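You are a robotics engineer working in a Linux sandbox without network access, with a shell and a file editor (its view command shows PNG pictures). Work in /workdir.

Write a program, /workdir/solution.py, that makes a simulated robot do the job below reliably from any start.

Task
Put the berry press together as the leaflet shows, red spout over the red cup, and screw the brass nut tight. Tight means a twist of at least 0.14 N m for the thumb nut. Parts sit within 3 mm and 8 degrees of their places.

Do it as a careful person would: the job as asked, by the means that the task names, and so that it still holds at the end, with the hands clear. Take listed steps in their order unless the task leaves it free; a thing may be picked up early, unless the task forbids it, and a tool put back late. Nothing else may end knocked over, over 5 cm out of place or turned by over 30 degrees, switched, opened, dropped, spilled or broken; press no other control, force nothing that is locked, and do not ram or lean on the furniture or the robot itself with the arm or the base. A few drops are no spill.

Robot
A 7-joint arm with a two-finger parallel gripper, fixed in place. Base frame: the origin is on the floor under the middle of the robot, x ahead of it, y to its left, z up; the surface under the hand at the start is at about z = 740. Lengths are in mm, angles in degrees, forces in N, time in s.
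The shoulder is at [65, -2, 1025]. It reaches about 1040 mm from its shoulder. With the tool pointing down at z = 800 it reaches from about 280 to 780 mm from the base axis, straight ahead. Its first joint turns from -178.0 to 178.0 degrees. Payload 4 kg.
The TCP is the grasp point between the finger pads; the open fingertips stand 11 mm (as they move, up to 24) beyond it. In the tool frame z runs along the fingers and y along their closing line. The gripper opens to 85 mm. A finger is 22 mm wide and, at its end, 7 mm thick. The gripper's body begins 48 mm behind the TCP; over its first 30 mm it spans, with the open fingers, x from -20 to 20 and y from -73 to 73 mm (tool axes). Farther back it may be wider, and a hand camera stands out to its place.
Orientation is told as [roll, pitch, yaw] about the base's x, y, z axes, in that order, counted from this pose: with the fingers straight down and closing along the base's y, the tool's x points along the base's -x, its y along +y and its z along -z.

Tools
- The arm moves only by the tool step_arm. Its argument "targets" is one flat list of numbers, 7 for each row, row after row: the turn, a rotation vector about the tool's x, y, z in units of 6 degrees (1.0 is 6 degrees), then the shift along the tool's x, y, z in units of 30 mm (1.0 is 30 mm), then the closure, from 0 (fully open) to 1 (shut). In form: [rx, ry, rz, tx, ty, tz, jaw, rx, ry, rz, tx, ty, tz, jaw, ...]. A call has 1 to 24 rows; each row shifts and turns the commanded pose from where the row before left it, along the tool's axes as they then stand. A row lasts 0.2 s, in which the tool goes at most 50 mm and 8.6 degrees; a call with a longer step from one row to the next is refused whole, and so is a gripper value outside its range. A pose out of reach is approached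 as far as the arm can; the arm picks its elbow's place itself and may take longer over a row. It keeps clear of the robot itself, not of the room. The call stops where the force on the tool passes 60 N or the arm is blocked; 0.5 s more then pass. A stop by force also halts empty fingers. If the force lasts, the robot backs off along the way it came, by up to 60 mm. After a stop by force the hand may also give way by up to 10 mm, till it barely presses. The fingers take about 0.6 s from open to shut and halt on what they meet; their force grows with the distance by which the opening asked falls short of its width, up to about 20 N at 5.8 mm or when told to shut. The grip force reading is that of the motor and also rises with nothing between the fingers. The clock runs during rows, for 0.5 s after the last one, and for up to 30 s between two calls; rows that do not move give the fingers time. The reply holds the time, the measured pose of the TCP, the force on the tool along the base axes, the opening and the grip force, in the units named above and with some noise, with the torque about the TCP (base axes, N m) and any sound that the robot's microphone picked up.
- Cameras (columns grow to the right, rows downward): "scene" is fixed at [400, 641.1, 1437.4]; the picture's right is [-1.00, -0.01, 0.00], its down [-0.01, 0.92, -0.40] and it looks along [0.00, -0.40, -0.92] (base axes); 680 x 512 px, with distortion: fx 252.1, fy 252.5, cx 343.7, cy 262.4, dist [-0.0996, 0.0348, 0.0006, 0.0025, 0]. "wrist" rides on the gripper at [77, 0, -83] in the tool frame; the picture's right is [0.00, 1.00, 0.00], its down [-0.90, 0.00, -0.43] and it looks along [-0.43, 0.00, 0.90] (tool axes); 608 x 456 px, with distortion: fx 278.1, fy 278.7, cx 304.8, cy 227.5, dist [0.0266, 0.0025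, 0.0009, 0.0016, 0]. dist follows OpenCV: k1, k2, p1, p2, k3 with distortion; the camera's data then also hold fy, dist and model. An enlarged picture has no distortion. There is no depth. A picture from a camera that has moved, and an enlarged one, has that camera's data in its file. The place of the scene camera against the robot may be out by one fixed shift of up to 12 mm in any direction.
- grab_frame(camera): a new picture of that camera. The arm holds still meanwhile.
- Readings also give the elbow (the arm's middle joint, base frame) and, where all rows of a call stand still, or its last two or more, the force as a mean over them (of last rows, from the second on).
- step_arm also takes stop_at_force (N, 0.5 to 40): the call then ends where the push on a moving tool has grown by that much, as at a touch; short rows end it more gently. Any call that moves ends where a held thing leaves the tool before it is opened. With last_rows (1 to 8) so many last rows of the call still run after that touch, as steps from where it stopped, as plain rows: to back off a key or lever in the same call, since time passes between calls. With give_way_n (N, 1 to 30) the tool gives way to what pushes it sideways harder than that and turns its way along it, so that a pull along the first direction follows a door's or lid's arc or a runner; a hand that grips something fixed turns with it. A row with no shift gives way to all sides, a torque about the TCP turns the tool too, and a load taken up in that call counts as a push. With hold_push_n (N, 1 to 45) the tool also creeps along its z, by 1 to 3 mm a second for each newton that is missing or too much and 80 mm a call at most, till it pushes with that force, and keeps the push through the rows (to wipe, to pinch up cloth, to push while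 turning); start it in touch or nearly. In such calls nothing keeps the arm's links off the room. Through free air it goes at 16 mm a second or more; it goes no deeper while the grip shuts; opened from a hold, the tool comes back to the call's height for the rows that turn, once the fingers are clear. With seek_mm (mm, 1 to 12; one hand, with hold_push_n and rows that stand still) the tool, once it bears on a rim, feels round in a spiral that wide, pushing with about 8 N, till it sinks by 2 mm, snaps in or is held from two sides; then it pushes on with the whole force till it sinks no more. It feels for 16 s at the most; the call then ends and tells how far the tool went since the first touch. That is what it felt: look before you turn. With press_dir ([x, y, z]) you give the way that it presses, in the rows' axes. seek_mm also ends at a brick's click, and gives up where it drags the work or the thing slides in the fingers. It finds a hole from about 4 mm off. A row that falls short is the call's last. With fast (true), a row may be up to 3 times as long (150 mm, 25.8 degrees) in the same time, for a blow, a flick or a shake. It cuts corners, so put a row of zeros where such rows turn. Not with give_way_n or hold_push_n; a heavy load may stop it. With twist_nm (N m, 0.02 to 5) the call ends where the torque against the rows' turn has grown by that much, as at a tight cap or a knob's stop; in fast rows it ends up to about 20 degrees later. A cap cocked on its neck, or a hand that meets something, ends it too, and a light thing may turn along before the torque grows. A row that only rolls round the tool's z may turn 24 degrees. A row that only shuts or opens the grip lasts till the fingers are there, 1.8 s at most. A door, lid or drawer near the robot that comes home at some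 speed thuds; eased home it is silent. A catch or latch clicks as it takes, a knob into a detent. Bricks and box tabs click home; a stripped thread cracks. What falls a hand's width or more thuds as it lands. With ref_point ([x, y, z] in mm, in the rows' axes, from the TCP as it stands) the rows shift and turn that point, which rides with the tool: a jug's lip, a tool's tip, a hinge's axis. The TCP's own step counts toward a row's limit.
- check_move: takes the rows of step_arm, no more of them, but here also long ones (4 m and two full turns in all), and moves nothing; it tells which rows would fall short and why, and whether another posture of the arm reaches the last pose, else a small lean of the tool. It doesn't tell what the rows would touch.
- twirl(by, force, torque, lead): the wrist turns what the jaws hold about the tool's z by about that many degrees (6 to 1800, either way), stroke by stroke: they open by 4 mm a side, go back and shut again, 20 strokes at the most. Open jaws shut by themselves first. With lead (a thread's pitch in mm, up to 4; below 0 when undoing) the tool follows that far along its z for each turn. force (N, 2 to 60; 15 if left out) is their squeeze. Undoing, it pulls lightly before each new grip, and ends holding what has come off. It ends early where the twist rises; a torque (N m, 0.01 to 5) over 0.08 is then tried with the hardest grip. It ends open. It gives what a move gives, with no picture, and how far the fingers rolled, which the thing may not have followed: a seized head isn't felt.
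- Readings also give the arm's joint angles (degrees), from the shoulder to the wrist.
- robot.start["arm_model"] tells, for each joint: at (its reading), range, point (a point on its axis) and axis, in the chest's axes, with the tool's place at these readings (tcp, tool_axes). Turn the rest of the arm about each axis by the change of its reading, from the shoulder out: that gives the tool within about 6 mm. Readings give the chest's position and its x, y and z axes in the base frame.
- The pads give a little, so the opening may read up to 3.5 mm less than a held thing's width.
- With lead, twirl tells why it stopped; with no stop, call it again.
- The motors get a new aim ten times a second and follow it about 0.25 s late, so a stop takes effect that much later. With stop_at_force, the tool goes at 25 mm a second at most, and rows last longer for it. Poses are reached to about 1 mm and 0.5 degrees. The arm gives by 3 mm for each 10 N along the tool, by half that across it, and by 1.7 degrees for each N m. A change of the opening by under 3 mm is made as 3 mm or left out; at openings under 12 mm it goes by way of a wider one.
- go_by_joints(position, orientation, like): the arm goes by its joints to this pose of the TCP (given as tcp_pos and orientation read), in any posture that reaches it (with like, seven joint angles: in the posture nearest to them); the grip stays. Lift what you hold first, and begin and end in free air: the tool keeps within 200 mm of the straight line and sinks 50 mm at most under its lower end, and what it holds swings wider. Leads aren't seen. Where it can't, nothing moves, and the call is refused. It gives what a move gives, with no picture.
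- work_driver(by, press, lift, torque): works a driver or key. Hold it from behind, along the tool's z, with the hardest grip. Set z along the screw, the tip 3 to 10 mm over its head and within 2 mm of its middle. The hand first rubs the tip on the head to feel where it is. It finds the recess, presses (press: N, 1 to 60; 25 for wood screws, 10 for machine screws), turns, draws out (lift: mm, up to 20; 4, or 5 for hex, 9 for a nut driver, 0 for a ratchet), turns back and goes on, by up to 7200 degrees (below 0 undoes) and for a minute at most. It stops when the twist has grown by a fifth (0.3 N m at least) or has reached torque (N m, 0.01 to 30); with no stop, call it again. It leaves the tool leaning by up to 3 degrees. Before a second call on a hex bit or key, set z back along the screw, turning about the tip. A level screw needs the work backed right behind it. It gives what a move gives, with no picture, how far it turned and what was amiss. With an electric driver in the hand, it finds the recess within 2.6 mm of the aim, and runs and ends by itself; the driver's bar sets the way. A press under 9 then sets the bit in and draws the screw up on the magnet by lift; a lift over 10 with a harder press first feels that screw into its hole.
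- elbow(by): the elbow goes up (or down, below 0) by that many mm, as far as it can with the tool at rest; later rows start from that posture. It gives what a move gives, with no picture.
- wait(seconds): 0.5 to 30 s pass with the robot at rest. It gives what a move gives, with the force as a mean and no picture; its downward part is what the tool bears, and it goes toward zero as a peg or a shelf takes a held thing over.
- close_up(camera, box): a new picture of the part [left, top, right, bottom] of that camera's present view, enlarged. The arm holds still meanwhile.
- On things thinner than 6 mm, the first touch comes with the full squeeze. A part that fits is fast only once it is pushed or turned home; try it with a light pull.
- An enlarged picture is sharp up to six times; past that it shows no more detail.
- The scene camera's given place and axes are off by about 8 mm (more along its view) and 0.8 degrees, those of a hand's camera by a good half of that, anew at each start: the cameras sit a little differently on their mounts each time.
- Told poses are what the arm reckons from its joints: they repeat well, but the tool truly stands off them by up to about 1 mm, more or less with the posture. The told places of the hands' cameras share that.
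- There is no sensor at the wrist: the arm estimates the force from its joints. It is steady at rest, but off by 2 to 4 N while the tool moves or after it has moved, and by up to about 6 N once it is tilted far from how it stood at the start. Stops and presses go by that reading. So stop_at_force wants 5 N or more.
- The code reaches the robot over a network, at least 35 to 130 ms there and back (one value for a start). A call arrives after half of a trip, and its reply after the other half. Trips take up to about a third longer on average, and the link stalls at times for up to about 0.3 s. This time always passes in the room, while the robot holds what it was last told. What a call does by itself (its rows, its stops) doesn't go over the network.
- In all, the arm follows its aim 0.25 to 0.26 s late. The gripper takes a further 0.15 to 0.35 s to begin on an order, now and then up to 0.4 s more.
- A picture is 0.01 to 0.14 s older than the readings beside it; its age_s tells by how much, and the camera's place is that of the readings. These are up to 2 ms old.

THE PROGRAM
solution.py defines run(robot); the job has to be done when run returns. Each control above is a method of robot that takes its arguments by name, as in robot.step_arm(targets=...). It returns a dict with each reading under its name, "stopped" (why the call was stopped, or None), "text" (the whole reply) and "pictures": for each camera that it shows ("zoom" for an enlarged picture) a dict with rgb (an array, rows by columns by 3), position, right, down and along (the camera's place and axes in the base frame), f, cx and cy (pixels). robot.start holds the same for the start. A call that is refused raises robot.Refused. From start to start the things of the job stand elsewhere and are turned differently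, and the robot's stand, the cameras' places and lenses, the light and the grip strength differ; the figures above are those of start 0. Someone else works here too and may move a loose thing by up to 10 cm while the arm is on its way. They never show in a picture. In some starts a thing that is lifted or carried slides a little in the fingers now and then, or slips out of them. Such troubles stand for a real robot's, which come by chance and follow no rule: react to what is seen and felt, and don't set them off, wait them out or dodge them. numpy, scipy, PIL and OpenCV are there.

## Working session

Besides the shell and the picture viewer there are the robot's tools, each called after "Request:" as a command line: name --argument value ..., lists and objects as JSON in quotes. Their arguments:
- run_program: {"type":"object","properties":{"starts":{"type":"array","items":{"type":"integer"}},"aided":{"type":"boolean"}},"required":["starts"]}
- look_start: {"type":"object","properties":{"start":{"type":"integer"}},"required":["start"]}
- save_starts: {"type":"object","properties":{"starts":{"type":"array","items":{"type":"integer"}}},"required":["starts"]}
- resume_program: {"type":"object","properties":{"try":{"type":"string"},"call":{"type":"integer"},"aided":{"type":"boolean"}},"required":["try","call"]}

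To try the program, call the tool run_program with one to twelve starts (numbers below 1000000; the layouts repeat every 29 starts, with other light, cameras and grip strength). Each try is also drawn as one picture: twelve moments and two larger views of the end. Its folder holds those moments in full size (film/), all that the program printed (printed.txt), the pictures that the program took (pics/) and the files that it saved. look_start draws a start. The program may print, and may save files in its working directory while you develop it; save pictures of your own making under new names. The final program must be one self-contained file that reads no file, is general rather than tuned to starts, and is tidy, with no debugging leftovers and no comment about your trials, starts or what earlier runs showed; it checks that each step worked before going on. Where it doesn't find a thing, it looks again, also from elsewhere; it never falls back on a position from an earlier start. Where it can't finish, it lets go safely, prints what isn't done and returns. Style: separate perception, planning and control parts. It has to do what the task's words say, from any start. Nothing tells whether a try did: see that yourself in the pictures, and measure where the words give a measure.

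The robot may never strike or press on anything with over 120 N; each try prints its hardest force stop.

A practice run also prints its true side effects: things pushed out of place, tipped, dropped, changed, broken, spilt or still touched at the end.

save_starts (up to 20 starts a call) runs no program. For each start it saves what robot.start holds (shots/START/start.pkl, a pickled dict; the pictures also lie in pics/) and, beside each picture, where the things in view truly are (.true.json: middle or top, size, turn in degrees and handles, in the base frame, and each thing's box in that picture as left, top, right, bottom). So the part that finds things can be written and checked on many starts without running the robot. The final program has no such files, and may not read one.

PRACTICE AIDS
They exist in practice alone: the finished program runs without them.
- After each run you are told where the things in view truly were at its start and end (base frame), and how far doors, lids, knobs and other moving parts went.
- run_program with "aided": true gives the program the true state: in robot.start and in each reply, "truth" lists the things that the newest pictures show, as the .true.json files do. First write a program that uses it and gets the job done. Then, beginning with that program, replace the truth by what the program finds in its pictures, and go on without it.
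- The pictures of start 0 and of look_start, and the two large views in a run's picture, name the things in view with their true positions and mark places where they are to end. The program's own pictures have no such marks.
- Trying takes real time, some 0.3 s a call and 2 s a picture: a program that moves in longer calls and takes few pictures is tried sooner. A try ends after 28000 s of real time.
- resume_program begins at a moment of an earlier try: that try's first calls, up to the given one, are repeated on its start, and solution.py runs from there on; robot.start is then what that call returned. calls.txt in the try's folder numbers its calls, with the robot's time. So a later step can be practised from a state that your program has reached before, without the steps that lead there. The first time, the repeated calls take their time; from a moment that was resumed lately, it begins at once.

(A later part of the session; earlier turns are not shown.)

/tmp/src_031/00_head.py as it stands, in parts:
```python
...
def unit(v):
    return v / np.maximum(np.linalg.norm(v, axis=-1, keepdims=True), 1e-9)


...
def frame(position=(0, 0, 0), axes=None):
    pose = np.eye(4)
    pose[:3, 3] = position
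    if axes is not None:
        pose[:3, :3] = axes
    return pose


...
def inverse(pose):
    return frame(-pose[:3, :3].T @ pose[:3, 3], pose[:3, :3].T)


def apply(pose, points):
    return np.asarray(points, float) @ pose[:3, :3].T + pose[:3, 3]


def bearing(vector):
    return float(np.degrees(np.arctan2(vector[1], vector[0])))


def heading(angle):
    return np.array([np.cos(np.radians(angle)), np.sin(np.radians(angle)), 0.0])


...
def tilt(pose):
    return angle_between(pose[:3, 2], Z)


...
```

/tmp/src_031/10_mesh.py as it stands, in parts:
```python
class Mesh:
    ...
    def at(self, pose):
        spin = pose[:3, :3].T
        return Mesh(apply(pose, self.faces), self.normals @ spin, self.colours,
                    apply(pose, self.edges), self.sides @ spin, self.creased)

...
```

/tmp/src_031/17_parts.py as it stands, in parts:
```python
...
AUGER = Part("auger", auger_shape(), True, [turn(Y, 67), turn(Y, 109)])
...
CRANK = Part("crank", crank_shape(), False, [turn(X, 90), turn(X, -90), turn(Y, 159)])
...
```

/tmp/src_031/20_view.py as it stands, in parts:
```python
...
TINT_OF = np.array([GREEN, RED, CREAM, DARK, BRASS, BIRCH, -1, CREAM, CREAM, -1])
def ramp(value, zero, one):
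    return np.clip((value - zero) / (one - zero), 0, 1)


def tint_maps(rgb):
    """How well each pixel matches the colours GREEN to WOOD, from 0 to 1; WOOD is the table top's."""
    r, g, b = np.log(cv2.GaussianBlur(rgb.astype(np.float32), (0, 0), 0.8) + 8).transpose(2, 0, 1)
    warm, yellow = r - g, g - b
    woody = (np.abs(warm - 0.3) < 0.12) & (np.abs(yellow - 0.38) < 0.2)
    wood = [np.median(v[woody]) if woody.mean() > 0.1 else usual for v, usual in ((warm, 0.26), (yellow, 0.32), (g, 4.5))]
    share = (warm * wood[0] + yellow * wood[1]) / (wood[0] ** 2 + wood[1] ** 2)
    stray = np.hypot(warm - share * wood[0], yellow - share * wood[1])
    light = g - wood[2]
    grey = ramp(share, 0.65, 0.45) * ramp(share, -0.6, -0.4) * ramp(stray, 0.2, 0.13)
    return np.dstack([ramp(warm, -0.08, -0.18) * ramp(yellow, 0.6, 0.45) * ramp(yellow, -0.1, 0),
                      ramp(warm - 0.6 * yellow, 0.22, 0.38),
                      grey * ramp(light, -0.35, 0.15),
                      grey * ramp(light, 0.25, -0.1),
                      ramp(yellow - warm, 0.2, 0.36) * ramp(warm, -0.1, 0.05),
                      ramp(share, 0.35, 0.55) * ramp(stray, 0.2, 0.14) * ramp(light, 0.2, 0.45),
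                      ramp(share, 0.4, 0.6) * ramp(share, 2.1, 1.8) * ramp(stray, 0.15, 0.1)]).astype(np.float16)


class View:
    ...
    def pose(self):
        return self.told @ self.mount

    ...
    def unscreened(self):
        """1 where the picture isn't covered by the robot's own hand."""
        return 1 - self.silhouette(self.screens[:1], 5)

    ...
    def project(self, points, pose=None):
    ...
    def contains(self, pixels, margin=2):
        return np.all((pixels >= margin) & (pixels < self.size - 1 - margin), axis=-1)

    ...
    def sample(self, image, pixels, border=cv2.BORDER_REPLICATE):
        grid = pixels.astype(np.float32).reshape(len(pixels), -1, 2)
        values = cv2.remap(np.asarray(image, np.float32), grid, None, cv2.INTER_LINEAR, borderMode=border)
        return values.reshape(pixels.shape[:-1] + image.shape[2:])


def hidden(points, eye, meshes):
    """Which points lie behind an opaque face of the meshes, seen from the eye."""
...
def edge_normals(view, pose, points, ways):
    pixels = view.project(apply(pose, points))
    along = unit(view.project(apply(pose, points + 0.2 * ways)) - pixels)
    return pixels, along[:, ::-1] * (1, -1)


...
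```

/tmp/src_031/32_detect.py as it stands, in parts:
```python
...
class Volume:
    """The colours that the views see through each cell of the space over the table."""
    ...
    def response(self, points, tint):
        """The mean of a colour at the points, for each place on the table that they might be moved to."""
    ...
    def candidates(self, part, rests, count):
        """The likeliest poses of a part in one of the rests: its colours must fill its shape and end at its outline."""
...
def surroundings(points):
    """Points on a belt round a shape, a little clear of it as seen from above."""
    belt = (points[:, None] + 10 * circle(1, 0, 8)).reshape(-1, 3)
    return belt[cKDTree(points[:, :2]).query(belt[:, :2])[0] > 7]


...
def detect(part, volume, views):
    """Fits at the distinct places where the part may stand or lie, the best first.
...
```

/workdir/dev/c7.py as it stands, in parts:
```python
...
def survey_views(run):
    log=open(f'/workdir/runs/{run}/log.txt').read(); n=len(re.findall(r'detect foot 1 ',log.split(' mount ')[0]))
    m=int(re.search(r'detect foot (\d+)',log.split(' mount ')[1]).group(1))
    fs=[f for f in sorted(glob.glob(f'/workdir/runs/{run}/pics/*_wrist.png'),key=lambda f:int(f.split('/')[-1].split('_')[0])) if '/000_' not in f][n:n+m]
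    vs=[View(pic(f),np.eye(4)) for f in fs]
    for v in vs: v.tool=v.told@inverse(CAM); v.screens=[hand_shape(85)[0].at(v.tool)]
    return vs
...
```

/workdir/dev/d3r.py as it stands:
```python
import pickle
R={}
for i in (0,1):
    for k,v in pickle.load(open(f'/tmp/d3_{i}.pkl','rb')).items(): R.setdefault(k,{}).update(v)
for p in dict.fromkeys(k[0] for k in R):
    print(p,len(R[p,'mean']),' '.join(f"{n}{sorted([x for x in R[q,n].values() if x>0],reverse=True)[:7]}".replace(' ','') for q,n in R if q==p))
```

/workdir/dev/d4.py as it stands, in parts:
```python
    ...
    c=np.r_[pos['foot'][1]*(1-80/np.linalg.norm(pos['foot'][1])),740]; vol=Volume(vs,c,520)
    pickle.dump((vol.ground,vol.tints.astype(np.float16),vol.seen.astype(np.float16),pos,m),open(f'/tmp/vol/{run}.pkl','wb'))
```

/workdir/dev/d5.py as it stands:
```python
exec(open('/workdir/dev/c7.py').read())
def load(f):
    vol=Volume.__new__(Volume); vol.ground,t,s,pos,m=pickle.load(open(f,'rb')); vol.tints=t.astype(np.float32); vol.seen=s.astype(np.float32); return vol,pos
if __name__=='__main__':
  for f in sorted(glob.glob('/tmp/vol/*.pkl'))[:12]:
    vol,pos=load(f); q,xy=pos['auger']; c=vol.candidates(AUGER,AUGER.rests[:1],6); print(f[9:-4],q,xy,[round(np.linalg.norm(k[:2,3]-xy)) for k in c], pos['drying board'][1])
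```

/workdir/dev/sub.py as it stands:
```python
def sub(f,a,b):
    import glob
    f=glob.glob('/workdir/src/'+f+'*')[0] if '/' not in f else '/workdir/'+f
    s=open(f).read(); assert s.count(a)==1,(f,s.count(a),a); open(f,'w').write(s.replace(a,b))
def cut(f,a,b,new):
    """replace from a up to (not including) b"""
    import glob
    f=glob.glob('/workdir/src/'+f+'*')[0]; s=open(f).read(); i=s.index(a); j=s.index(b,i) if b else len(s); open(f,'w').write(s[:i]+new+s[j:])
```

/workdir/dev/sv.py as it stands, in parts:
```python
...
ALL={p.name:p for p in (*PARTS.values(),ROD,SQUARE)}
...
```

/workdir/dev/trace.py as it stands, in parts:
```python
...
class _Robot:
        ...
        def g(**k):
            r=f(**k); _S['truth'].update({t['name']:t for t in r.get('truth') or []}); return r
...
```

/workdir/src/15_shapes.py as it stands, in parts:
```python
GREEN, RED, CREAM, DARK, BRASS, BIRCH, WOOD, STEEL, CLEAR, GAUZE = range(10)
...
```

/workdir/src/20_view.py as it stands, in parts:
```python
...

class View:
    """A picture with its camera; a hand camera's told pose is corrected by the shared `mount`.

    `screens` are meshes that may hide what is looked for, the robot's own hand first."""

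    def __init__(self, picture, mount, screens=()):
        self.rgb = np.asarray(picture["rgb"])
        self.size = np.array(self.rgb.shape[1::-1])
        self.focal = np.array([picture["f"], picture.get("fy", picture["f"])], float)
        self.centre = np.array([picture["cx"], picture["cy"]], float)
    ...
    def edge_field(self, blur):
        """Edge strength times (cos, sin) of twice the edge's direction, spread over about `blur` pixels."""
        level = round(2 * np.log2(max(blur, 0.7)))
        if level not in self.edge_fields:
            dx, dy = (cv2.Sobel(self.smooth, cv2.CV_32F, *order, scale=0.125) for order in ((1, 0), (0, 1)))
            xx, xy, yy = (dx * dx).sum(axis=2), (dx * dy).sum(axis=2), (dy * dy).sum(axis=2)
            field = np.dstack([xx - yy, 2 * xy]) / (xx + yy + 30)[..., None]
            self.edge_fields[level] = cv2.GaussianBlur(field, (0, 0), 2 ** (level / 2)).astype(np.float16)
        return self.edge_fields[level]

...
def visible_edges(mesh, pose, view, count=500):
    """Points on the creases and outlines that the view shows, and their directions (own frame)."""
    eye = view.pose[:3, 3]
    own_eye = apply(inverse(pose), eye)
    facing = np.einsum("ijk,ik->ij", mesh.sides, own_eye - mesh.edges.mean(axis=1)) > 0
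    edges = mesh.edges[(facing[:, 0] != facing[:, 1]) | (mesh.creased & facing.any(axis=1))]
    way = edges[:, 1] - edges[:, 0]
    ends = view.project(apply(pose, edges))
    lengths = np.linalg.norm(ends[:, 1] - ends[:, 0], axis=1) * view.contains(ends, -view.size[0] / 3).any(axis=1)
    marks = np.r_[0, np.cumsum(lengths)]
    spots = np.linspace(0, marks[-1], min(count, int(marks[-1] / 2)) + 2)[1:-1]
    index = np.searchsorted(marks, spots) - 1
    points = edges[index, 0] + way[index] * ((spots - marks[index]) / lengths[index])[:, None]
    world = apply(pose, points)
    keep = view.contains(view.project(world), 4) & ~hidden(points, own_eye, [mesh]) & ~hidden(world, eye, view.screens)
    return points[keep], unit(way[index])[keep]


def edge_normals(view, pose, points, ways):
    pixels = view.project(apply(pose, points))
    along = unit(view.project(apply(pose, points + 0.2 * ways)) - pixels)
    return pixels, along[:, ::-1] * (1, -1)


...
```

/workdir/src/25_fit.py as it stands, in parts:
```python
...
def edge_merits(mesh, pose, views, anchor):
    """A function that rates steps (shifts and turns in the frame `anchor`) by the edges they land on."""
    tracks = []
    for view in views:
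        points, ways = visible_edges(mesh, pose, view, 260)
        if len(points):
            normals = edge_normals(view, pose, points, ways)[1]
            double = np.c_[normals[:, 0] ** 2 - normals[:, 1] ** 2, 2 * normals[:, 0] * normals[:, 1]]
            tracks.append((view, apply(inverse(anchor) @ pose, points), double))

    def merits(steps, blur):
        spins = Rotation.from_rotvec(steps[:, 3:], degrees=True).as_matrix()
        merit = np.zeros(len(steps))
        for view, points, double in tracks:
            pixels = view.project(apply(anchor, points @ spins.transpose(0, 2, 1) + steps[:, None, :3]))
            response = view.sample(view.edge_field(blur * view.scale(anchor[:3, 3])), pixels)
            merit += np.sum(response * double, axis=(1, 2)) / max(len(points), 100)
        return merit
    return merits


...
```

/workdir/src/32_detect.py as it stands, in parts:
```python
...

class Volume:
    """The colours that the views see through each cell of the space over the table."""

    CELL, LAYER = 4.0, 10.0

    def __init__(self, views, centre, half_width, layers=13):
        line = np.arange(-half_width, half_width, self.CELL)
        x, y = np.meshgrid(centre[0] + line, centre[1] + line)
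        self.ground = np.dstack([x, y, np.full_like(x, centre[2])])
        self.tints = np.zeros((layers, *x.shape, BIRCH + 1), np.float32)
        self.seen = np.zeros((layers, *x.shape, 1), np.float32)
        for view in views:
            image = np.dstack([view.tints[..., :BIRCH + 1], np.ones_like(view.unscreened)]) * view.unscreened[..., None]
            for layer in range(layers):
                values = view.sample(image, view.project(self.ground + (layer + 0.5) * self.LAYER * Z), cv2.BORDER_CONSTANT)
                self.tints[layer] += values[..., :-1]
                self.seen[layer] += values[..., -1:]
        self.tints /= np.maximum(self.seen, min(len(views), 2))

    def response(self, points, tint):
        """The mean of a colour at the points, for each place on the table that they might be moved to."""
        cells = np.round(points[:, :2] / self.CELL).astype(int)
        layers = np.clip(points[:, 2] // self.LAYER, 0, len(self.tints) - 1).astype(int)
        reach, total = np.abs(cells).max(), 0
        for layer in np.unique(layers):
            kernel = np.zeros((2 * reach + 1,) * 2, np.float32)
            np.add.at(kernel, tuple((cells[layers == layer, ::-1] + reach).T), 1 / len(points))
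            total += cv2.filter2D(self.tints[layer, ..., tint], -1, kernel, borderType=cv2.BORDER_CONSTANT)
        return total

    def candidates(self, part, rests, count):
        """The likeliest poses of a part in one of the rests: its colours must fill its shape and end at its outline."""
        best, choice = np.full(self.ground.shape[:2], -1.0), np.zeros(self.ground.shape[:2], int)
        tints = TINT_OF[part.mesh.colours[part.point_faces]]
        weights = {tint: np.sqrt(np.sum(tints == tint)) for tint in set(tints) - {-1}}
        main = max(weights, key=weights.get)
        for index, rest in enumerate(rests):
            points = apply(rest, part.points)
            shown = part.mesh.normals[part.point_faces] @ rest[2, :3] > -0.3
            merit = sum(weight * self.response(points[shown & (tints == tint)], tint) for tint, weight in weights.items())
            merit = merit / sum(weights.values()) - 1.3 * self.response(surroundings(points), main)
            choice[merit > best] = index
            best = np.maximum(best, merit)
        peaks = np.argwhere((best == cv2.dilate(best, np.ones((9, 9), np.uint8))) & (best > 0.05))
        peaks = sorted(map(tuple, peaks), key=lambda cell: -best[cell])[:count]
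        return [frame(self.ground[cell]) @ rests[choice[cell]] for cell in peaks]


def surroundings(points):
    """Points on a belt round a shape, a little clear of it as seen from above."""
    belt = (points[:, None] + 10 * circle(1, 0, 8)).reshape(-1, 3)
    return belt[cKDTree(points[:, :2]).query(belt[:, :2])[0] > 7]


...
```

```bash
cd /workdir; cat > dev/d8.py <<'E'
exec(open('/workdir/dev/c7.py').read())
def volumes(views,ground):
    sh=(13,*ground.shape[:2]); s=np.zeros((*sh,6),np.float32); lo=np.ones((*sh,6),np.float32); lo2=np.ones((*sh,6),np.float32); n=np.zeros((*sh,1),np.float32)
    for view in views:
        image = np.dstack([view.tints[..., :BIRCH + 1], np.ones_like(view.unscreened)]) * view.unscreened[..., None]
        for l in range(13):
            v = view.sample(image, view.project(ground + (l + 0.5) * 10 * Z), cv2.BORDER_CONSTANT)
            s[l]+=v[...,:-1]; n[l]+=v[...,-1:]; u=v[...,:-1]+1-v[...,-1:]; lo2[l]=np.minimum(lo2[l],np.maximum(lo[l],u)); lo[l]=np.minimum(lo[l],u)
    mean=s/np.maximum(n,2); out={}
    for k,t in dict(mean=mean,lo=np.minimum(lo,mean),lo2=np.minimum(lo2,mean),sq=mean*mean).items():
        out[k]=v=Volume.__new__(Volume); v.ground,v.tints=ground,t
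    return out
def cands(vols,part,rests,count,variants):
    self=vols['mean']
    tints = TINT_OF[part.mesh.colours[part.point_faces]]
    weights = {tint: np.sqrt(np.sum(tints == tint)) for tint in set(tints) - {-1}}
    main = max(weights, key=weights.get); best={n:np.full(self.ground.shape[:2], -9.0) for n in variants}; choice={n:np.zeros(self.ground.shape[:2],int) for n in variants}
    for index, rest in enumerate(rests):
        points = apply(rest, part.points)
        shown = part.mesh.normals[part.point_faces] @ rest[2, :3] > -0.3
        merit = sum(weight * self.response(points[shown & (tints == tint)], tint) for tint, weight in weights.items())/ sum(weights.values())
        belt=surroundings(points); S={k:v.response(belt,main) for k,v in vols.items()}
        for n,f in variants.items():
            m=f(merit,S); choice[n][m>best[n]]=index; best[n]=np.maximum(best[n],m)
    out={}
    for n in variants:
        b=best[n]; peaks = np.argwhere((b == cv2.dilate(b, np.ones((9, 9), np.uint8))) & (b > 0.02))
        out[n]=[frame(self.ground[c]) @ rests[choice[n][c]] for c in sorted(map(tuple, peaks), key=lambda cell: -b[cell])[:count]]
    return out
V={'mean':lambda m,S:m-1.3*S['mean'],'lo':lambda m,S:m-2*S['lo'],'lo+':lambda m,S:m-.5*S['mean']-1.3*S['lo'],'lo2':lambda m,S:m-1.6*S['lo2'],'lo2+':lambda m,S:m-.5*S['mean']-1.*S['lo2'],'sq':lambda m,S:m-1.6*S['sq'],'lo++':lambda m,S:m-.8*S['mean']-S['lo']}
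R={}
for f in sorted(glob.glob('/tmp/vol/*.pkl'))[int(sys.argv[1])::2]:
    ground,_,_,pos,m=pickle.load(open(f,'rb')); run=f[9:-4]; vs=survey_views(run)
    for v in vs: v.mount=m
    vols=volumes(vs,ground)
    for pn,(q,xy) in pos.items():
        if q<0.55 or pn in('foot','juice cup','sieve','nut'): continue
        p=ALL[pn]
        for n,c in cands(vols,p,[r for r in p.rests if tilt(r)<1],24,V).items():
            R.setdefault((pn,n),{})[run]=next((i for i,k in enumerate(c) if np.linalg.norm(k[:2,3]-xy)<(30 if p is AUGER else 14)),99)
pickle.dump(R,open(f'/tmp/d3_{sys.argv[1]}.pkl','wb'))
E
(OMP_NUM_THREADS=1 python dev/d8.py 0 > /tmp/a0 2>&1 &  OMP_NUM_THREADS=1 python dev/d8.py 1 > /tmp/a1 2>&1; wait); cat /tmp/a0 /tmp/a1; python dev/d3r.py
```

```text
drying board 33 mean[3,2,1,1,1] lo[17,13,9,6,3,2,2] lo+[5,5,1,1,1] lo2[7,6,5,2] lo2+[3,2,2] sq[15,8,3,3,1] lo++[2,2,1]
pulp cup 34 mean[13,3,2,2,1,1,1] lo[1,1,1,1,1,1,1] lo+[1,1,1,1,1,1,1] lo2[3,1,1,1] lo2+[3,1,1,1] sq[13,1,1,1,1] lo++[1,1,1,1,1,1]
bowl 34 mean[3,2,2,1] lo[] lo+[] lo2[] lo2+[1] sq[1] lo++[]
auger 33 mean[99,5,4,1,1,1,1] lo[99,99,99,7,7,6,5] lo+[99,12,5,2,1,1,1] lo2[99,10,4,2,1,1,1] lo2+[99,5,1,1,1,1,1] sq[99,9,5,2,1,1,1] lo++[99,12,5,3,1,1,1]
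hopper 34 mean[] lo[] lo+[] lo2[] lo2+[] sq[] lo++[]
crank 34 mean[99,2,1,1,1] lo[99,11,10,9,8,8,6] lo+[99,3,3,2,1,1,1] lo2[99,3,3,2,2,1,1] lo2+[99,3,2,2,1,1] sq[99,2,1,1] lo++[99,2,1]
```

```bash
cd /workdir; cat > dev/d9.py <<'E'
exec(open('/workdir/dev/c7.py').read())
src=open('/workdir/src/20_view.py').read(); a=src.index('def tint_maps'); b=src.index('    return np.dstack([ramp(warm')
exec(src[a:b].replace('tint_maps','parts_of')+'    return grey,light\n')
V={'mean':(-.35,.15),'a':(-.2,.3),'b':(-.1,.4),'c':(0,.4),'d':(.1,.5),'e':(-.35,.6),'f':(-.2,.8)}
R={}
for f in sorted(glob.glob('/tmp/vol/*.pkl'))[int(sys.argv[1])::2]:
    ground,_,_,pos,m=pickle.load(open(f,'rb')); run=f[9:-4]; vs=survey_views(run)
    for v in vs: v.mount=m; v.gl=parts_of(v.rgb)
    for n,r in V.items():
        for v in vs: v.tints[...,CREAM]=v.gl[0]*ramp(v.gl[1],*r)
        vol=Volume(vs,ground[130,130],520,8)
        for pn in ('crank','pulp cup','bowl','hopper'):
            p=ALL[pn]; xy=pos[pn][1]; c=vol.candidates(p,[r for r in p.rests if tilt(r)<1],24)
            R.setdefault((pn,n),{})[run]=next((i for i,k in enumerate(c) if np.linalg.norm(k[:2,3]-xy)<14),99)
pickle.dump(R,open(f'/tmp/d3_{sys.argv[1]}.pkl','wb'))
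E
(OMP_NUM_THREADS=1 python dev/d9.py 0 > /tmp/a0 2>&1 &  OMP_NUM_THREADS=1 python dev/d9.py 1 > /tmp/a1 2>&1; wait); cat /tmp/a0 /tmp/a1; python dev/d3r.py
```

```text
crank 34 mean[99,2,1,1,1] a[99,17,6,6,5,4,4] b[99,21,18,17,12,9,9] c[99,99,99,18,13,12,11] d[99,99,99,99,99,99,99] e[99,19,18,15,13,10,7] f[99,99,99,99,22,21,16]
pulp cup 34 mean[13,3,2,2,1,1,1] a[8,3,2,2,2,2,2] b[3,3,3,2,2,2,2] c[4,3,3,3,2,2,2] d[6,5,3,3,3,2,2] e[3,3,3,2,2,2,2] f[3,3,3,3,3,3,3]
bowl 34 mean[3,2,2,1] a[3,1,1] b[3,1] c[1,1] d[] e[3,1] f[2,2]
hopper 34 mean[] a[] b[] c[] d[] e[] f[]
```

```bash
cd /workdir; cat > dev/d7.py <<'E'
__name__='x'
exec(open('/workdir/dev/d5.py').read())
vol,pos=load('/tmp/vol/031_start96.pkl'); part=CRANK; rest=part.rests[3]
tints = TINT_OF[part.mesh.colours[part.point_faces]]
pts=apply(rest,part.points); shown = part.mesh.normals[part.point_faces] @ rest[2, :3] > -0.3
a=vol.response(pts[shown&(tints==CREAM)],CREAM); b=vol.response(surroundings(pts),CREAM)
for s in range(-10,35,5):
    xy=np.array([54,454])+heading(48.6)[:2]*(s+part.middle[0]); cell=np.unravel_index(np.argmin(np.linalg.norm(vol.ground[...,:2]-xy,axis=-1)),a.shape); print(s,a[cell].round(2),b[cell].round(2))
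r,c=cell; im=np.hstack([vol.tints[l,r-30:r+25,c-30:c+25,CREAM] for l in (0,1,3)])
cv2.imwrite('/workdir/view/g.jpg',cv2.resize((im[::-1]*255).astype(np.uint8),None,fx=6,fy=6,interpolation=0))
E
OMP_NUM_THREADS=1 python dev/d7.py
```

```text
-10 0.86 0.53
-5 0.9 0.54
0 0.88 0.55
5 0.86 0.52
10 0.83 0.48
15 0.83 0.44
20 0.82 0.42
25 0.79 0.41
30 0.78 0.39
```

View /workdir/view/g.jpg

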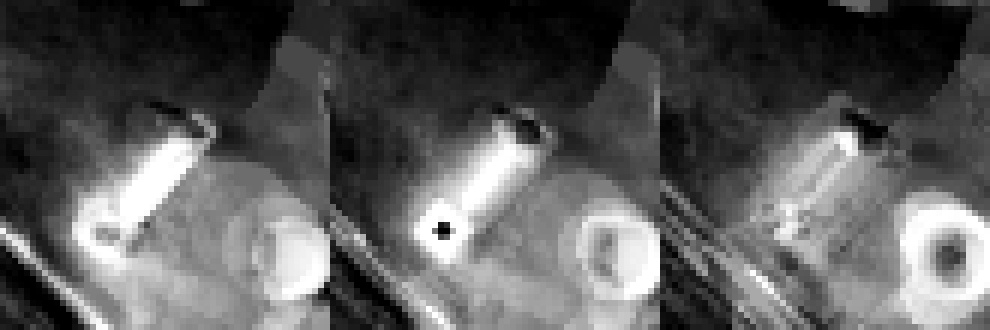

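```bash
cd /workdir; cat > dev/d7.py <<'E'
src=open('/workdir/dev/d8.py').read().split("R={}")[0]; exec(src)
s2=open('/workdir/src/20_view.py').read(); a=s2.index('def tint_maps'); b=s2.index('    return np.dstack([ramp(warm')
exec(s2[a:b].replace('tint_maps','parts_of')+'    return grey,light\n')
run='031_start96'; ground,_,_,pos,m=pickle.load(open(f'/tmp/vol/{run}.pkl','rb')); vs=survey_views(run)
for v in vs: v.mount=m; v.gl=parts_of(v.rgb)
for r in ((-.35,.15),(-.2,.3),(-.1,.4)):
    for v in vs: v.tints[...,CREAM]=v.gl[0]*ramp(v.gl[1],*r)
    vols=volumes(vs,ground)
    print(r,{n:[(i,round(np.linalg.norm(k[:2,3]-pos['crank'][1])),round(bearing(k[:3,0]))) for i,k in enumerate(c) if np.linalg.norm(apply(k,CRANK.middle)[:2]-(80,484))<35][:1] for n,c in cands(vols,CRANK,CRANK.rests[:24],60,V).items()})
ims=[]
for v in vs:
    c=v.project(np.array([[80,484,745.]]))[0].astype(int); c=np.clip(c,-300,900)+400; cut=lambda im:cv2.copyMakeBorder(im,400,400,400,400,0)[c[1]-75:c[1]+75,c[0]-75:c[0]+75]
    ims.append(np.vstack([cut(v.rgb[...,::-1]),cut(np.dstack([(v.gl[0]*ramp(v.gl[1],-.35,.15)*255).astype(np.uint8)]*3))]))
cv2.imwrite('/workdir/view/g.jpg',np.hstack(ims))
E
OMP_NUM_THREADS=1 python dev/d7.py
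```

```text
(-0.35, 0.15) {'mean': [(40, 20, 60)], 'lo': [(1, 61, -150)], 'lo+': [(5, 61, -150)], 'lo2': [(7, 67, -150)], 'lo2+': [(11, 61, -150)], 'sq': [(14, 61, -150)], 'lo++': [(15, 61, -150)]}
(-0.2, 0.3) {'mean': [(26, 20, 45)], 'lo': [(1, 59, -120)], 'lo+': [(7, 59, -120)], 'lo2': [(10, 8, 45)], 'lo2+': [(14, 8, 45)], 'sq': [(6, 20, 45)], 'lo++': [(10, 20, 45)]}
(-0.1, 0.4) {'mean': [(18, 4, 45)], 'lo': [(0, 59, -120)], 'lo+': [(3, 4, 45)], 'lo2': [(2, 8, 45)], 'lo2+': [(6, 8, 45)], 'sq': [(0, 4, 45)], 'lo++': [(4, 4, 45)]}
```

View /workdir/view/g.jpg

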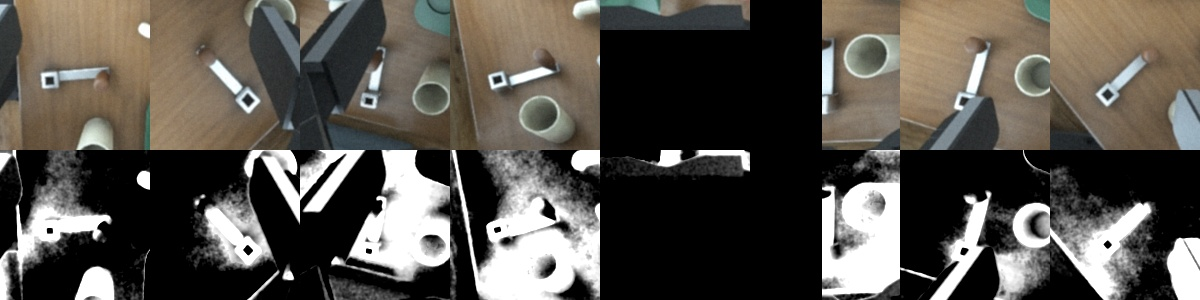

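```bash
cd /workdir; cat > dev/d10.py <<'E'
src=open('/workdir/dev/d8.py').read().split("V={")[0]; exec(src)
s2=open('/workdir/src/20_view.py').read(); a=s2.index('def tint_maps'); b=s2.index('    return np.dstack([ramp(warm')
exec(s2[a:b].replace('tint_maps','parts_of')+'    return grey,light\n')
V={'mean':lambda m,S:m-1.3*S['mean'],'sq':lambda m,S:m-1.6*S['sq'],'sq2':lambda m,S:m-2.2*S['sq'],'mix':lambda m,S:m-.6*S['mean']-1.2*S['sq']}
R={}
for f in sorted(glob.glob('/tmp/vol/*.pkl'))[int(sys.argv[1])::2]:
    ground,_,_,pos,m=pickle.load(open(f,'rb')); run=f[9:-4]; vs=survey_views(run)
    for v in vs: v.mount=m; v.gl=parts_of(v.rgb)
    for tn,r in {'':(-.35,.15),'a':(-.2,.3),'g':(-.1,.25)}.items():
        for v in vs: v.tints[...,CREAM]=v.gl[0]*ramp(v.gl[1],*r)
        vol=Volume(vs,ground[130,130],520,8); sq=copy(vol); sq.tints=vol.tints**2; vols=dict(mean=vol,sq=sq)
        for pn in ('crank','pulp cup','bowl'):
            p=ALL[pn]; xy=pos[pn][1]
            for n,c in cands(vols,p,[r for r in p.rests if tilt(r)<1],24,V).items():
                R.setdefault((pn,tn+n),{})[run]=next((i for i,k in enumerate(c) if np.linalg.norm(k[:2,3]-xy)<14),99)
pickle.dump(R,open(f'/tmp/d3_{sys.argv[1]}.pkl','wb'))
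E
(OMP_NUM_THREADS=1 python dev/d10.py 0 > /tmp/a0 2>&1 &  OMP_NUM_THREADS=1 python dev/d10.py 1 > /tmp/a1 2>&1; wait); cat /tmp/a0 /tmp/a1; python dev/d3r.py
```

```text
crank 34 mean[99,2,1,1,1] sq[99,2,1,1] sq2[99] mix[99] amean[99,17,6,6,5,4,4] asq[11,9,7,7,6,6,5] asq2[99,4,3,2,2,1,1] amix[99,6,4,2,2,2,2] gmean[99,21,7,6,6,6,4] gsq[14,10,9,9,7,7,6] gsq2[99,5,4,2,2,2,1] gmix[99,6,6,2,2,2,2]
pulp cup 34 mean[13,3,2,2,1,1,1] sq[13,1,1,1,1] sq2[99,1,1,1] mix[99,1,1,1,1] amean[8,3,2,2,2,2,2] asq[3,2,1,1,1,1,1] asq2[99,1,1,1,1] amix[19,1,1,1,1,1] gmean[7,2,2,2,2,2,2] gsq[3,2,1,1,1,1,1] gsq2[99,1,1,1,1] gmix[18,2,1,1,1,1]
bowl 34 mean[3,2,2,1] sq[1] sq2[99,99,23,6,4,3,2] mix[16,14,8,3,2,1,1] amean[3,1,1] asq[] asq2[18,17,10,3,3,2,1] amix[9,4,3,2,2,1,1] gmean[3,2,1] gsq[] gsq2[20,17,10,3,3,2,1] gmix[9,3,2,2,2,1]
```

```bash
cd /workdir; cat > dev/d11.py <<'E'
__name__='x'
exec(open('/workdir/dev/d5.py').read())
src=open('/workdir/dev/d8.py').read().split("V={")[0]; exec(src)
V={'mean':lambda m,S:m-1.3*S['mean'],'sq':lambda m,S:m-1.6*S['sq'],'sq1.3':lambda m,S:m-1.3*S['sq'],'sq1.9':lambda m,S:m-1.9*S['sq']}
R={}
for f in sorted(glob.glob('/tmp/vol/*.pkl'))[int(sys.argv[1])::2]:
    vol,pos=load(f); run=f[9:-4]; base=vol.tints.copy()
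    for tn,g in {'':lambda c,d:c,'x':lambda c,d:c*(1-d),'m':lambda c,d:np.maximum(c-d,0),'h':lambda c,d:np.maximum(c-.5*d,0)}.items():
        vol.tints[...,CREAM]=g(base[...,CREAM],base[...,DARK]); sq=copy(vol); sq.tints=vol.tints**2; vols=dict(mean=vol,sq=sq)
        for pn in ('crank','pulp cup','bowl'):
            p=ALL[pn]; xy=pos[pn][1]
            for n,c in cands(vols,p,[r for r in p.rests if tilt(r)<1],24,V).items():
                R.setdefault((pn,tn+n),{})[run]=next((i for i,k in enumerate(c) if np.linalg.norm(k[:2,3]-xy)<14),99)
pickle.dump(R,open(f'/tmp/d3_{sys.argv[1]}.pkl','wb'))
print({k:v.get('031_start96') for k,v in R.items() if k[0]=='crank'})
E
(OMP_NUM_THREADS=1 python dev/d11.py 0 > /tmp/a0 2>&1 &  OMP_NUM_THREADS=1 python dev/d11.py 1 > /tmp/a1 2>&1; wait); grep -v None /tmp/a0 /tmp/a1; python dev/d3r.py
```

```text
/tmp/a0:{('crank', 'mean'): 99, ('crank', 'sq'): 99, ('crank', 'sq1.3'): 99, ('crank', 'sq1.9'): 99, ('crank', 'xmean'): 99, ('crank', 'xsq'): 99, ('crank', 'xsq1.3'): 99, ('crank', 'xsq1.9'): 99, ('crank', 'mmean'): 99, ('crank', 'msq'): 99, ('crank', 'msq1.3'): 7, ('crank', 'msq1.9'): 99, ('crank', 'hmean'): 99, ('crank', 'hsq'): 99, ('crank', 'hsq1.3'): 99, ('crank', 'hsq1.9'): 99}
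crank 34 mean[99,2,1,1,1] sq[99,2,1,1] sq1.3[99,7,4,4,4,3,2] sq1.9[99] xmean[99,99,21,14,10,10,7] xsq[99,99,99,10,10,9,9] xsq1.3[99,99,99,21,20,17,16] xsq1.9[99,14,14,8,6,6,6] mmean[99,99,99,99,99,14,13] msq[99,99,99,99,99,17,16] msq1.3[99,99,99,99,99,99,99] msq1.9[99,99,99,17,16,11,9] hmean[99,99,10,7,7,7,4] hsq[99,18,12,9,9,8,8] hsq1.3[99,99,99,16,14,13,10] hsq1.9[99,9,8,5,5,4,3]
pulp cup 34 mean[13,3,2,2,1,1,1] sq[13,1,1,1,1] sq1.3[2,2,1,1,1,1] sq1.9[99,1,1,1] xmean[13,7,4,4,3,3,3] xsq[3,2,2,2,2,1,1] xsq1.3[3,2,2,2,2,2,2] xsq1.9[8,2,2,1,1,1,1] mmean[9,8,7,4,3,3,3] msq[5,3,2,2,2,2,2] msq1.3[9,4,3,2,2,2,2] msq1.9[4,4,2,2,2,2,1] hmean[12,5,3,3,2,2,2] hsq[4,2,2,2,1,1,1] hsq1.3[2,2,2,2,2,2,1] hsq1.9[11,2,1,1,1,1]
bowl 34 mean[3,2,2,1] sq[1] sq1.3[] sq1.9[6,4,4,1,1] xmean[3,2,1] xsq[] xsq1.3[] xsq1.9[2] mmean[1,1] msq[] msq1.3[] msq1.9[] hmean[3,2,1] hsq[] hsq1.3[] hsq1.9[2,1]
```

```bash
cd /workdir; cat > dev/d12.py <<'E'
exec(open('/workdir/dev/c7.py').read())
def double_angle(im):
    dx, dy = (cv2.Sobel(im, cv2.CV_32F, *order, scale=0.125) for order in ((1, 0), (0, 1)))
    xx, xy, yy = (dx * dx).sum(axis=2), (dx * dy).sum(axis=2), (dy * dy).sum(axis=2)
    return np.dstack([xx - yy, 2 * xy]) / (xx + yy + 60)[..., None]
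def edge_volume(views,ground,layers):
    t=np.zeros((layers,*ground.shape[:2],2),np.float32); n=np.zeros((layers,*ground.shape[:2],1),np.float32)
    for v in views:
        for l in range(layers):
            px=v.project(ground+(l+.5)*10*Z); w=cv2.erode(v.sample(v.unscreened,px,cv2.BORDER_CONSTANT),None)[...,None]
            t[l]+=w*double_angle(v.sample(v.smooth,px)); n[l]+=w
    vol=Volume.__new__(Volume); vol.ground=ground; vol.tints=t/np.maximum(n,2); return vol
def template(part,rest):
    m=part.mesh.at(rest); up=m.sides[...,2]>0.05
    e=m.edges[(up[:,0]!=up[:,1])]; way=e[:,1]-e[:,0]; L=np.linalg.norm(way[:,:2],axis=1); marks=np.r_[0,np.cumsum(L)]
    s=np.linspace(0,marks[-1],302)[1:-1]; i=np.searchsorted(marks,s)-1
    p=e[i,0]+way[i]*((s-marks[i])/L[i])[:,None]; u=unit(way[i,:2]); return p,-np.c_[u[:,0]**2-u[:,1]**2,2*u[:,0]*u[:,1]]
def eresp(self,points,w):
    cells = np.round(points[:, :2] / self.CELL).astype(int)
    layers = np.clip(points[:, 2] // self.LAYER, 0, len(self.tints) - 1).astype(int)
    reach, total = np.abs(cells).max(), 0
    for layer in np.unique(layers):
      for c in (0,1):
        kernel = np.zeros((2 * reach + 1,) * 2, np.float32)
        np.add.at(kernel, tuple((cells[layers == layer, ::-1] + reach).T), w[layers==layer,c] / len(points))
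        total += cv2.filter2D(self.tints[layer, ..., c], -1, kernel, borderType=cv2.BORDER_CONSTANT)
    return total
def cands(self,ev,part,rests,count,variants):
    tints = TINT_OF[part.mesh.colours[part.point_faces]]
    weights = {tint: np.sqrt(np.sum(tints == tint)) for tint in set(tints) - {-1}}
    main = max(weights, key=weights.get); best={n:np.full(self.ground.shape[:2], -9.0) for n in variants}; choice={n:np.zeros(self.ground.shape[:2],int) for n in variants}
    for index, rest in enumerate(rests):
        points = apply(rest, part.points)
        shown = part.mesh.normals[part.point_faces] @ rest[2, :3] > -0.3
        merit = sum(weight * self.response(points[shown & (tints == tint)], tint) for tint, weight in weights.items())/ sum(weights.values())
        B=self.response(surroundings(points),main); Ed=eresp(ev,*template(part,rest))
        for n,f in variants.items():
            m=f(merit,B,Ed); choice[n][m>best[n]]=index; best[n]=np.maximum(best[n],m)
    out={}
    for n in variants:
        b=best[n]; peaks = np.argwhere((b == cv2.dilate(b, np.ones((9, 9), np.uint8))) & (b > 0.02))
        out[n]=[frame(self.ground[c]) @ rests[choice[n][c]] for c in sorted(map(tuple, peaks), key=lambda cell: -b[cell])[:count]]
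    return out
V={'mean':lambda m,B,E:m-1.3*B,'E':lambda m,B,E:E*(m>.25),'mE':lambda m,B,E:E*m,'+1':lambda m,B,E:m-1.3*B+E,'+2':lambda m,B,E:m-1.3*B+2*E,'+2m':lambda m,B,E:m-1.3*B+2*E*m,'+3m':lambda m,B,E:m-1.3*B+3*E*m,'1+3m':lambda m,B,E:m-B+3*E*m}
R={}
for f in sorted(glob.glob('/tmp/vol/*.pkl'))[int(sys.argv[1])::2]:
    ground,t,_,pos,m=pickle.load(open(f,'rb')); run=f[9:-4]; vs=survey_views(run)
    vol=Volume.__new__(Volume); vol.ground,vol.tints=ground,t.astype(np.float32)
    for v in vs: v.mount=m
    ev=edge_volume(vs,ground,13)
    for pn,(q,xy) in pos.items():
        if q<0.55 or pn in('foot',): continue
        p=ALL[pn]
        for n,c in cands(vol,ev,p,[r for r in p.rests if tilt(r)<1],24,V).items():
            R.setdefault((pn,n),{})[run]=next((i for i,k in enumerate(c) if np.linalg.norm(k[:2,3]-xy)<(30 if p is AUGER else 14)),99)
pickle.dump(R,open(f'/tmp/d3_{sys.argv[1]}.pkl','wb'))
E
(OMP_NUM_THREADS=1 python dev/d12.py 0 > /tmp/a0 2>&1 &  OMP_NUM_THREADS=1 python dev/d12.py 1 > /tmp/a1 2>&1; wait); cat /tmp/a0 /tmp/a1; python dev/d3r.py; cat src/10_mesh.py | head -60
```

```text
drying board 33 mean[3,2,1,1,1] E[99] mE[8,5,5,3] +1[] +2[] +2m[4,2] +3m[5,4,1] 1+3m[8,6,6]
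pulp cup 34 mean[13,3,2,2,1,1,1] E[] mE[2,1,1,1] +1[1,1,1] +2[1] +2m[2,1,1,1] +3m[2,1,1,1] 1+3m[2,1,1,1]
juice cup 34 mean[] E[] mE[] +1[] +2[] +2m[] +3m[] 1+3m[]
bowl 34 mean[3,2,2,1] E[] mE[] +1[] +2[] +2m[] +3m[] 1+3m[]
sieve 34 mean[] E[] mE[] +1[] +2[] +2m[] +3m[] 1+3m[]
auger 33 mean[99,5,4,1,1,1,1] E[99,15,10,6,4,2,2] mE[99,14,11,10,3,1,1] +1[99,19,13,9,4,1,1] +2[99,99,99,13,13,4,3] +2m[99,2,2,2,1,1,1] +3m[99,3,3,3,1,1,1] 1+3m[99,3,2,2,1,1,1]
hopper 34 mean[] E[] mE[] +1[] +2[] +2m[] +3m[] 1+3m[]
crank 34 mean[99,2,1,1,1] E[1] mE[6,4,4,3,3,3,2] +1[] +2[] +2m[] +3m[] 1+3m[1,1]
nut 32 mean[] E[1,1] mE[] +1[] +2[2] +2m[] +3m[] 1+3m[]

class Mesh:
    """Quadrilaterals with a colour each, and the edges between them that a picture may show."""

    FIELDS = ("faces", "normals", "colours", "edges", "sides", "creased")

    def __init__(self, *arrays):
        self.faces, self.normals, self.colours, self.edges, self.sides, self.creased = arrays

    def __add__(self, other):
        return Mesh(*(np.concatenate([getattr(self, f), getattr(other, f)]) for f in self.FIELDS))

    def at(self, pose):
        spin = pose[:3, :3].T
        return Mesh(apply(pose, self.faces), self.normals @ spin, self.colours,
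                    apply(pose, self.edges), self.sides @ spin, self.creased)

    def blank(self):
        """The same surface, hiding what is behind it but with no edges to look for."""
        return Mesh(self.faces, self.normals, self.colours, self.edges[:0], self.sides[:0], self.creased[:0])

    def scatter(self, spacing):
        """Points spread evenly over the surface, with the index of the face of each."""
        a, b, c, d = self.faces.transpose(1, 0, 2)
        area = np.linalg.norm(np.cross(c - a, d - b), axis=1) / 2
        rng = np.random.default_rng(0)
        index = rng.choice(len(area), int(6 * area.sum() / spacing ** 2) + 50, p=area / area.sum())
        u, v = rng.random((2, len(index), 1))
        points = (a[index] * (1 - u) + b[index] * u) * (1 - v) + (d[index] * (1 - u) + c[index] * u) * v
        keep = np.unique(np.floor(points / spacing), axis=0, return_index=True)[1]
        return points[keep], index[keep]


def loft(loops, colours):
    """The surface through closed loops that run anticlockwise and rise along its outside."""
    loops = np.asarray(loops, float)
    following = np.roll(loops, -1, axis=1)
    faces = np.stack([loops[:-1], following[:-1], following[1:], loops[1:]], axis=2)
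    normals = unit(np.cross(faces[:, :, 2] - faces[:, :, 0], faces[:, :, 3] - faces[:, :, 1]))
    paint = np.broadcast_to(np.reshape(colours, (-1, 1)), faces.shape[:2])
    edges = np.concatenate([faces[1:, :, :2].reshape(-1, 2, 3), faces[:, :, ::3].reshape(-1, 2, 3)])
    sides = np.concatenate([np.stack([normals[:-1], normals[1:]], axis=2).reshape(-1, 2, 3),
                            np.stack([np.roll(normals, 1, axis=1), normals], axis=2).reshape(-1, 2, 3)])
    creased = np.sum(sides[:, 0] * sides[:, 1], axis=1) < np.cos(np.radians(35))
    repainted = (paint[:-1] != paint[1:]).ravel()
    creased[:len(repainted)] |= repainted
    return Mesh(faces.reshape(-1, 4, 3), normals.reshape(-1, 3), paint.ravel(), edges, sides, creased)


def circle(radius, z, count=48):
    return np.array([radius * heading(a) + z * Z for a in np.arange(count) * 360 / count])


def lathe(profile, colours, count=48):
    return loft([circle(radius, z, count) for radius, z in profile], colours)


def rectangle(x, y, z):
    return np.array([[x, y, z], [-x, y, z], [-x, -y, z], [x, -y, z]], float)
```

```bash
cd /workdir; python - <<'E'
exec(open('/workdir/dev/sub.py').read())
sub('20','''class View:
''','''def doubled(normals):
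    """The (cos, sin) of twice the direction of each flat normal, which is the same for either side of an edge."""
    return np.c_[normals[:, 0] ** 2 - normals[:, 1] ** 2, 2 * normals[:, 0] * normals[:, 1]]


def edge_map(image, faint):
    """For each pixel, the doubled normal of its edge, weakened where the squared contrast is only `faint`."""
    dx, dy = (cv2.Sobel(image, cv2.CV_32F, *order, scale=0.125) for order in ((1, 0), (0, 1)))
    xx, xy, yy = (dx * dx).sum(axis=2), (dx * dy).sum(axis=2), (dy * dy).sum(axis=2)
    return np.dstack([xx - yy, 2 * xy]) / (xx + yy + faint)[..., None]


def along_edges(edges, lengths, count):
    """Points spread evenly over edges that count with these lengths, and the edges' directions there."""
    marks = np.r_[0, np.cumsum(lengths)]
    spots = np.linspace(0, marks[-1], count + 2)[1:-1]
    index = np.searchsorted(marks, spots) - 1
    ways = edges[index, 1] - edges[index, 0]
    return edges[index, 0] + ways * ((spots - marks[index]) / lengths[index])[:, None], unit(ways)


class View:
''')
cut('20','''        """Edge strength times (cos''','''        return self.edge_fields[level]''','''        """The picture's edge map, spread over about `blur` pixels."""
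        level = round(2 * np.log2(max(blur, 0.7)))
        if level not in self.edge_fields:
            self.edge_fields[level] = cv2.GaussianBlur(edge_map(self.smooth, 30), (0, 0), 2 ** (level / 2)).astype(np.float16)
''')
cut('20','''    way = edges[:, 1] - edges[:, 0]
''','''def edge_normals''','''    ends = view.project(apply(pose, edges))
    lengths = np.linalg.norm(ends[:, 1] - ends[:, 0], axis=1) * view.contains(ends, -view.size[0] / 3).any(axis=1)
    points, ways = along_edges(edges, lengths, min(count, int(lengths.sum() / 2)))
    world = apply(pose, points)
    keep = view.contains(view.project(world), 4) & ~hidden(points, own_eye, [mesh]) & ~hidden(world, eye, view.screens)
    return points[keep], ways[keep]


''')
sub('25','''            normals = edge_normals(view, pose, points, ways)[1]
            double = np.c_[normals[:, 0] ** 2 - normals[:, 1] ** 2, 2 * normals[:, 0] * normals[:, 1]]
            tracks.append((view, apply(inverse(anchor) @ pose, points), double))''','''            tracks.append((view, apply(inverse(anchor) @ pose, points), doubled(edge_normals(view, pose, points, ways)[1])))''')
cut('32','class Volume:','def surroundings','''class Volume:
    """The colours and edges that the views see through each cell of the space over the table."""

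    CELL, LAYER = 4.0, 10.0
    EDGES = (BIRCH + 1, BIRCH + 2)

    def __init__(self, views, centre, half_width, layers=13):
        line = np.arange(-half_width, half_width, self.CELL)
        x, y = np.meshgrid(centre[0] + line, centre[1] + line)
        self.ground = np.dstack([x, y, np.full_like(x, centre[2])])
        self.channels = np.zeros((layers, *x.shape, self.EDGES[-1] + 1), np.float32)
        seen = np.zeros((layers, *x.shape, 1), np.float32)
        for view in views:
            tints = view.tints[..., :BIRCH + 1].astype(np.float32)
            for layer in range(layers):
                pixels = view.project(self.ground + (layer + 0.5) * self.LAYER * Z)
                shown = cv2.erode(view.sample(view.unscreened, pixels, cv2.BORDER_CONSTANT), None)[..., None]
                self.channels[layer] += shown * np.dstack([view.sample(tints, pixels), edge_map(view.sample(view.smooth, pixels), 60)])
                seen[layer] += shown
        self.channels /= np.maximum(seen, min(len(views), 2))

    def response(self, points, channel, weights=1.0):
        """The mean of a channel at the points, for each place on the table that they might be moved to."""
        cells = np.round(points[:, :2] / self.CELL).astype(int)
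        layers = np.clip(points[:, 2] // self.LAYER, 0, len(self.channels) - 1).astype(int)
        reach, total = np.abs(cells).max(), 0
        for layer in np.unique(layers):
            kernel = np.zeros((2 * reach + 1,) * 2, np.float32)
            np.add.at(kernel, tuple((cells[:, ::-1] + reach).T), weights * (layers == layer) / len(points))
            total += cv2.filter2D(self.channels[layer, ..., channel], -1, kernel, borderType=cv2.BORDER_CONSTANT)
        return total

    def outline_response(self, mesh):
        """How well edges follow the mesh's outlines as seen from above, for each place on the table."""
        upward = mesh.sides[..., 2] > 0.05
        edges = mesh.edges[upward[:, 0] != upward[:, 1]]
        points, ways = along_edges(edges, np.linalg.norm((edges[:, 1] - edges[:, 0])[:, :2], axis=1), 300)
        normals = doubled(unit(np.cross(ways, Z)))
        return sum(self.response(points, channel, weights) for channel, weights in zip(self.EDGES, normals.T))

    def candidates(self, part, rests, count):
        """The likeliest poses of a part in one of the rests: its colours must fill its shape and end at its outline."""
        best, choice = np.full(self.ground.shape[:2], -1.0), np.zeros(self.ground.shape[:2], int)
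        tints = TINT_OF[part.mesh.colours[part.point_faces]]
        weights = {tint: np.sqrt(np.sum(tints == tint)) for tint in set(tints) - {-1}}
        main = max(weights, key=weights.get)
        for index, rest in enumerate(rests):
            points = apply(rest, part.points)
            shown = part.mesh.normals[part.point_faces] @ rest[2, :3] > -0.3
            filled = sum(weight * self.response(points[shown & (tints == tint)], tint) for tint, weight in weights.items())
            merit = filled / sum(weights.values()) * (1 + 2 * self.outline_response(part.mesh.at(rest))) \\
                - 1.3 * self.response(surroundings(points), main)
            choice[merit > best] = index
            best = np.maximum(best, merit)
        peaks = np.argwhere((best == cv2.dilate(best, np.ones((9, 9), np.uint8))) & (best > 0.05))
        peaks = sorted(map(tuple, peaks), key=lambda cell: -best[cell])[:count]
        return [frame(self.ground[cell]) @ rests[choice[cell]] for cell in peaks]


''')
E
cat > dev/d13.py <<'E'
"""Full detect over cached surveys."""
exec(open('/workdir/dev/c7.py').read())
for f in sorted(glob.glob('/tmp/vol/*.pkl'))[int(sys.argv[1])::2]:
    ground,t,_,pos,m=pickle.load(open(f,'rb')); run=f[9:-4]; vs=survey_views(run)
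    for v in vs: v.mount=m
    t=time.time(); vol=Volume(vs,ground[130,130],520); s=''
    for pn,(q,xy) in pos.items():
        fits=detect(ALL[pn],vol,vs); d=np.linalg.norm(fits[0].pose[:2,3]-xy); r=fits[1].quality if len(fits)>1 else 0
        if d>8 or fits[0].quality<max(q-.04,.62) or r>fits[0].quality-.15: s+=f' {pn} {q:.2f}>{fits[0].quality:.2f}/{r:.2f} d{d:.0f} t{tilt(fits[0].pose):.0f};'
    print(run,f'{time.time()-t:.0f}s',s,flush=True)
E
(OMP_NUM_THREADS=1 python dev/d13.py 0 > /tmp/a0 2>&1 &  OMP_NUM_THREADS=1 python dev/d13.py 1 > /tmp/a1 2>&1; wait); cat /tmp/a0 /tmp/a1
```

```text
Still running in the background as job /tmp/bash_jobs.1000/e24a25b61378 (pid 23851).
```

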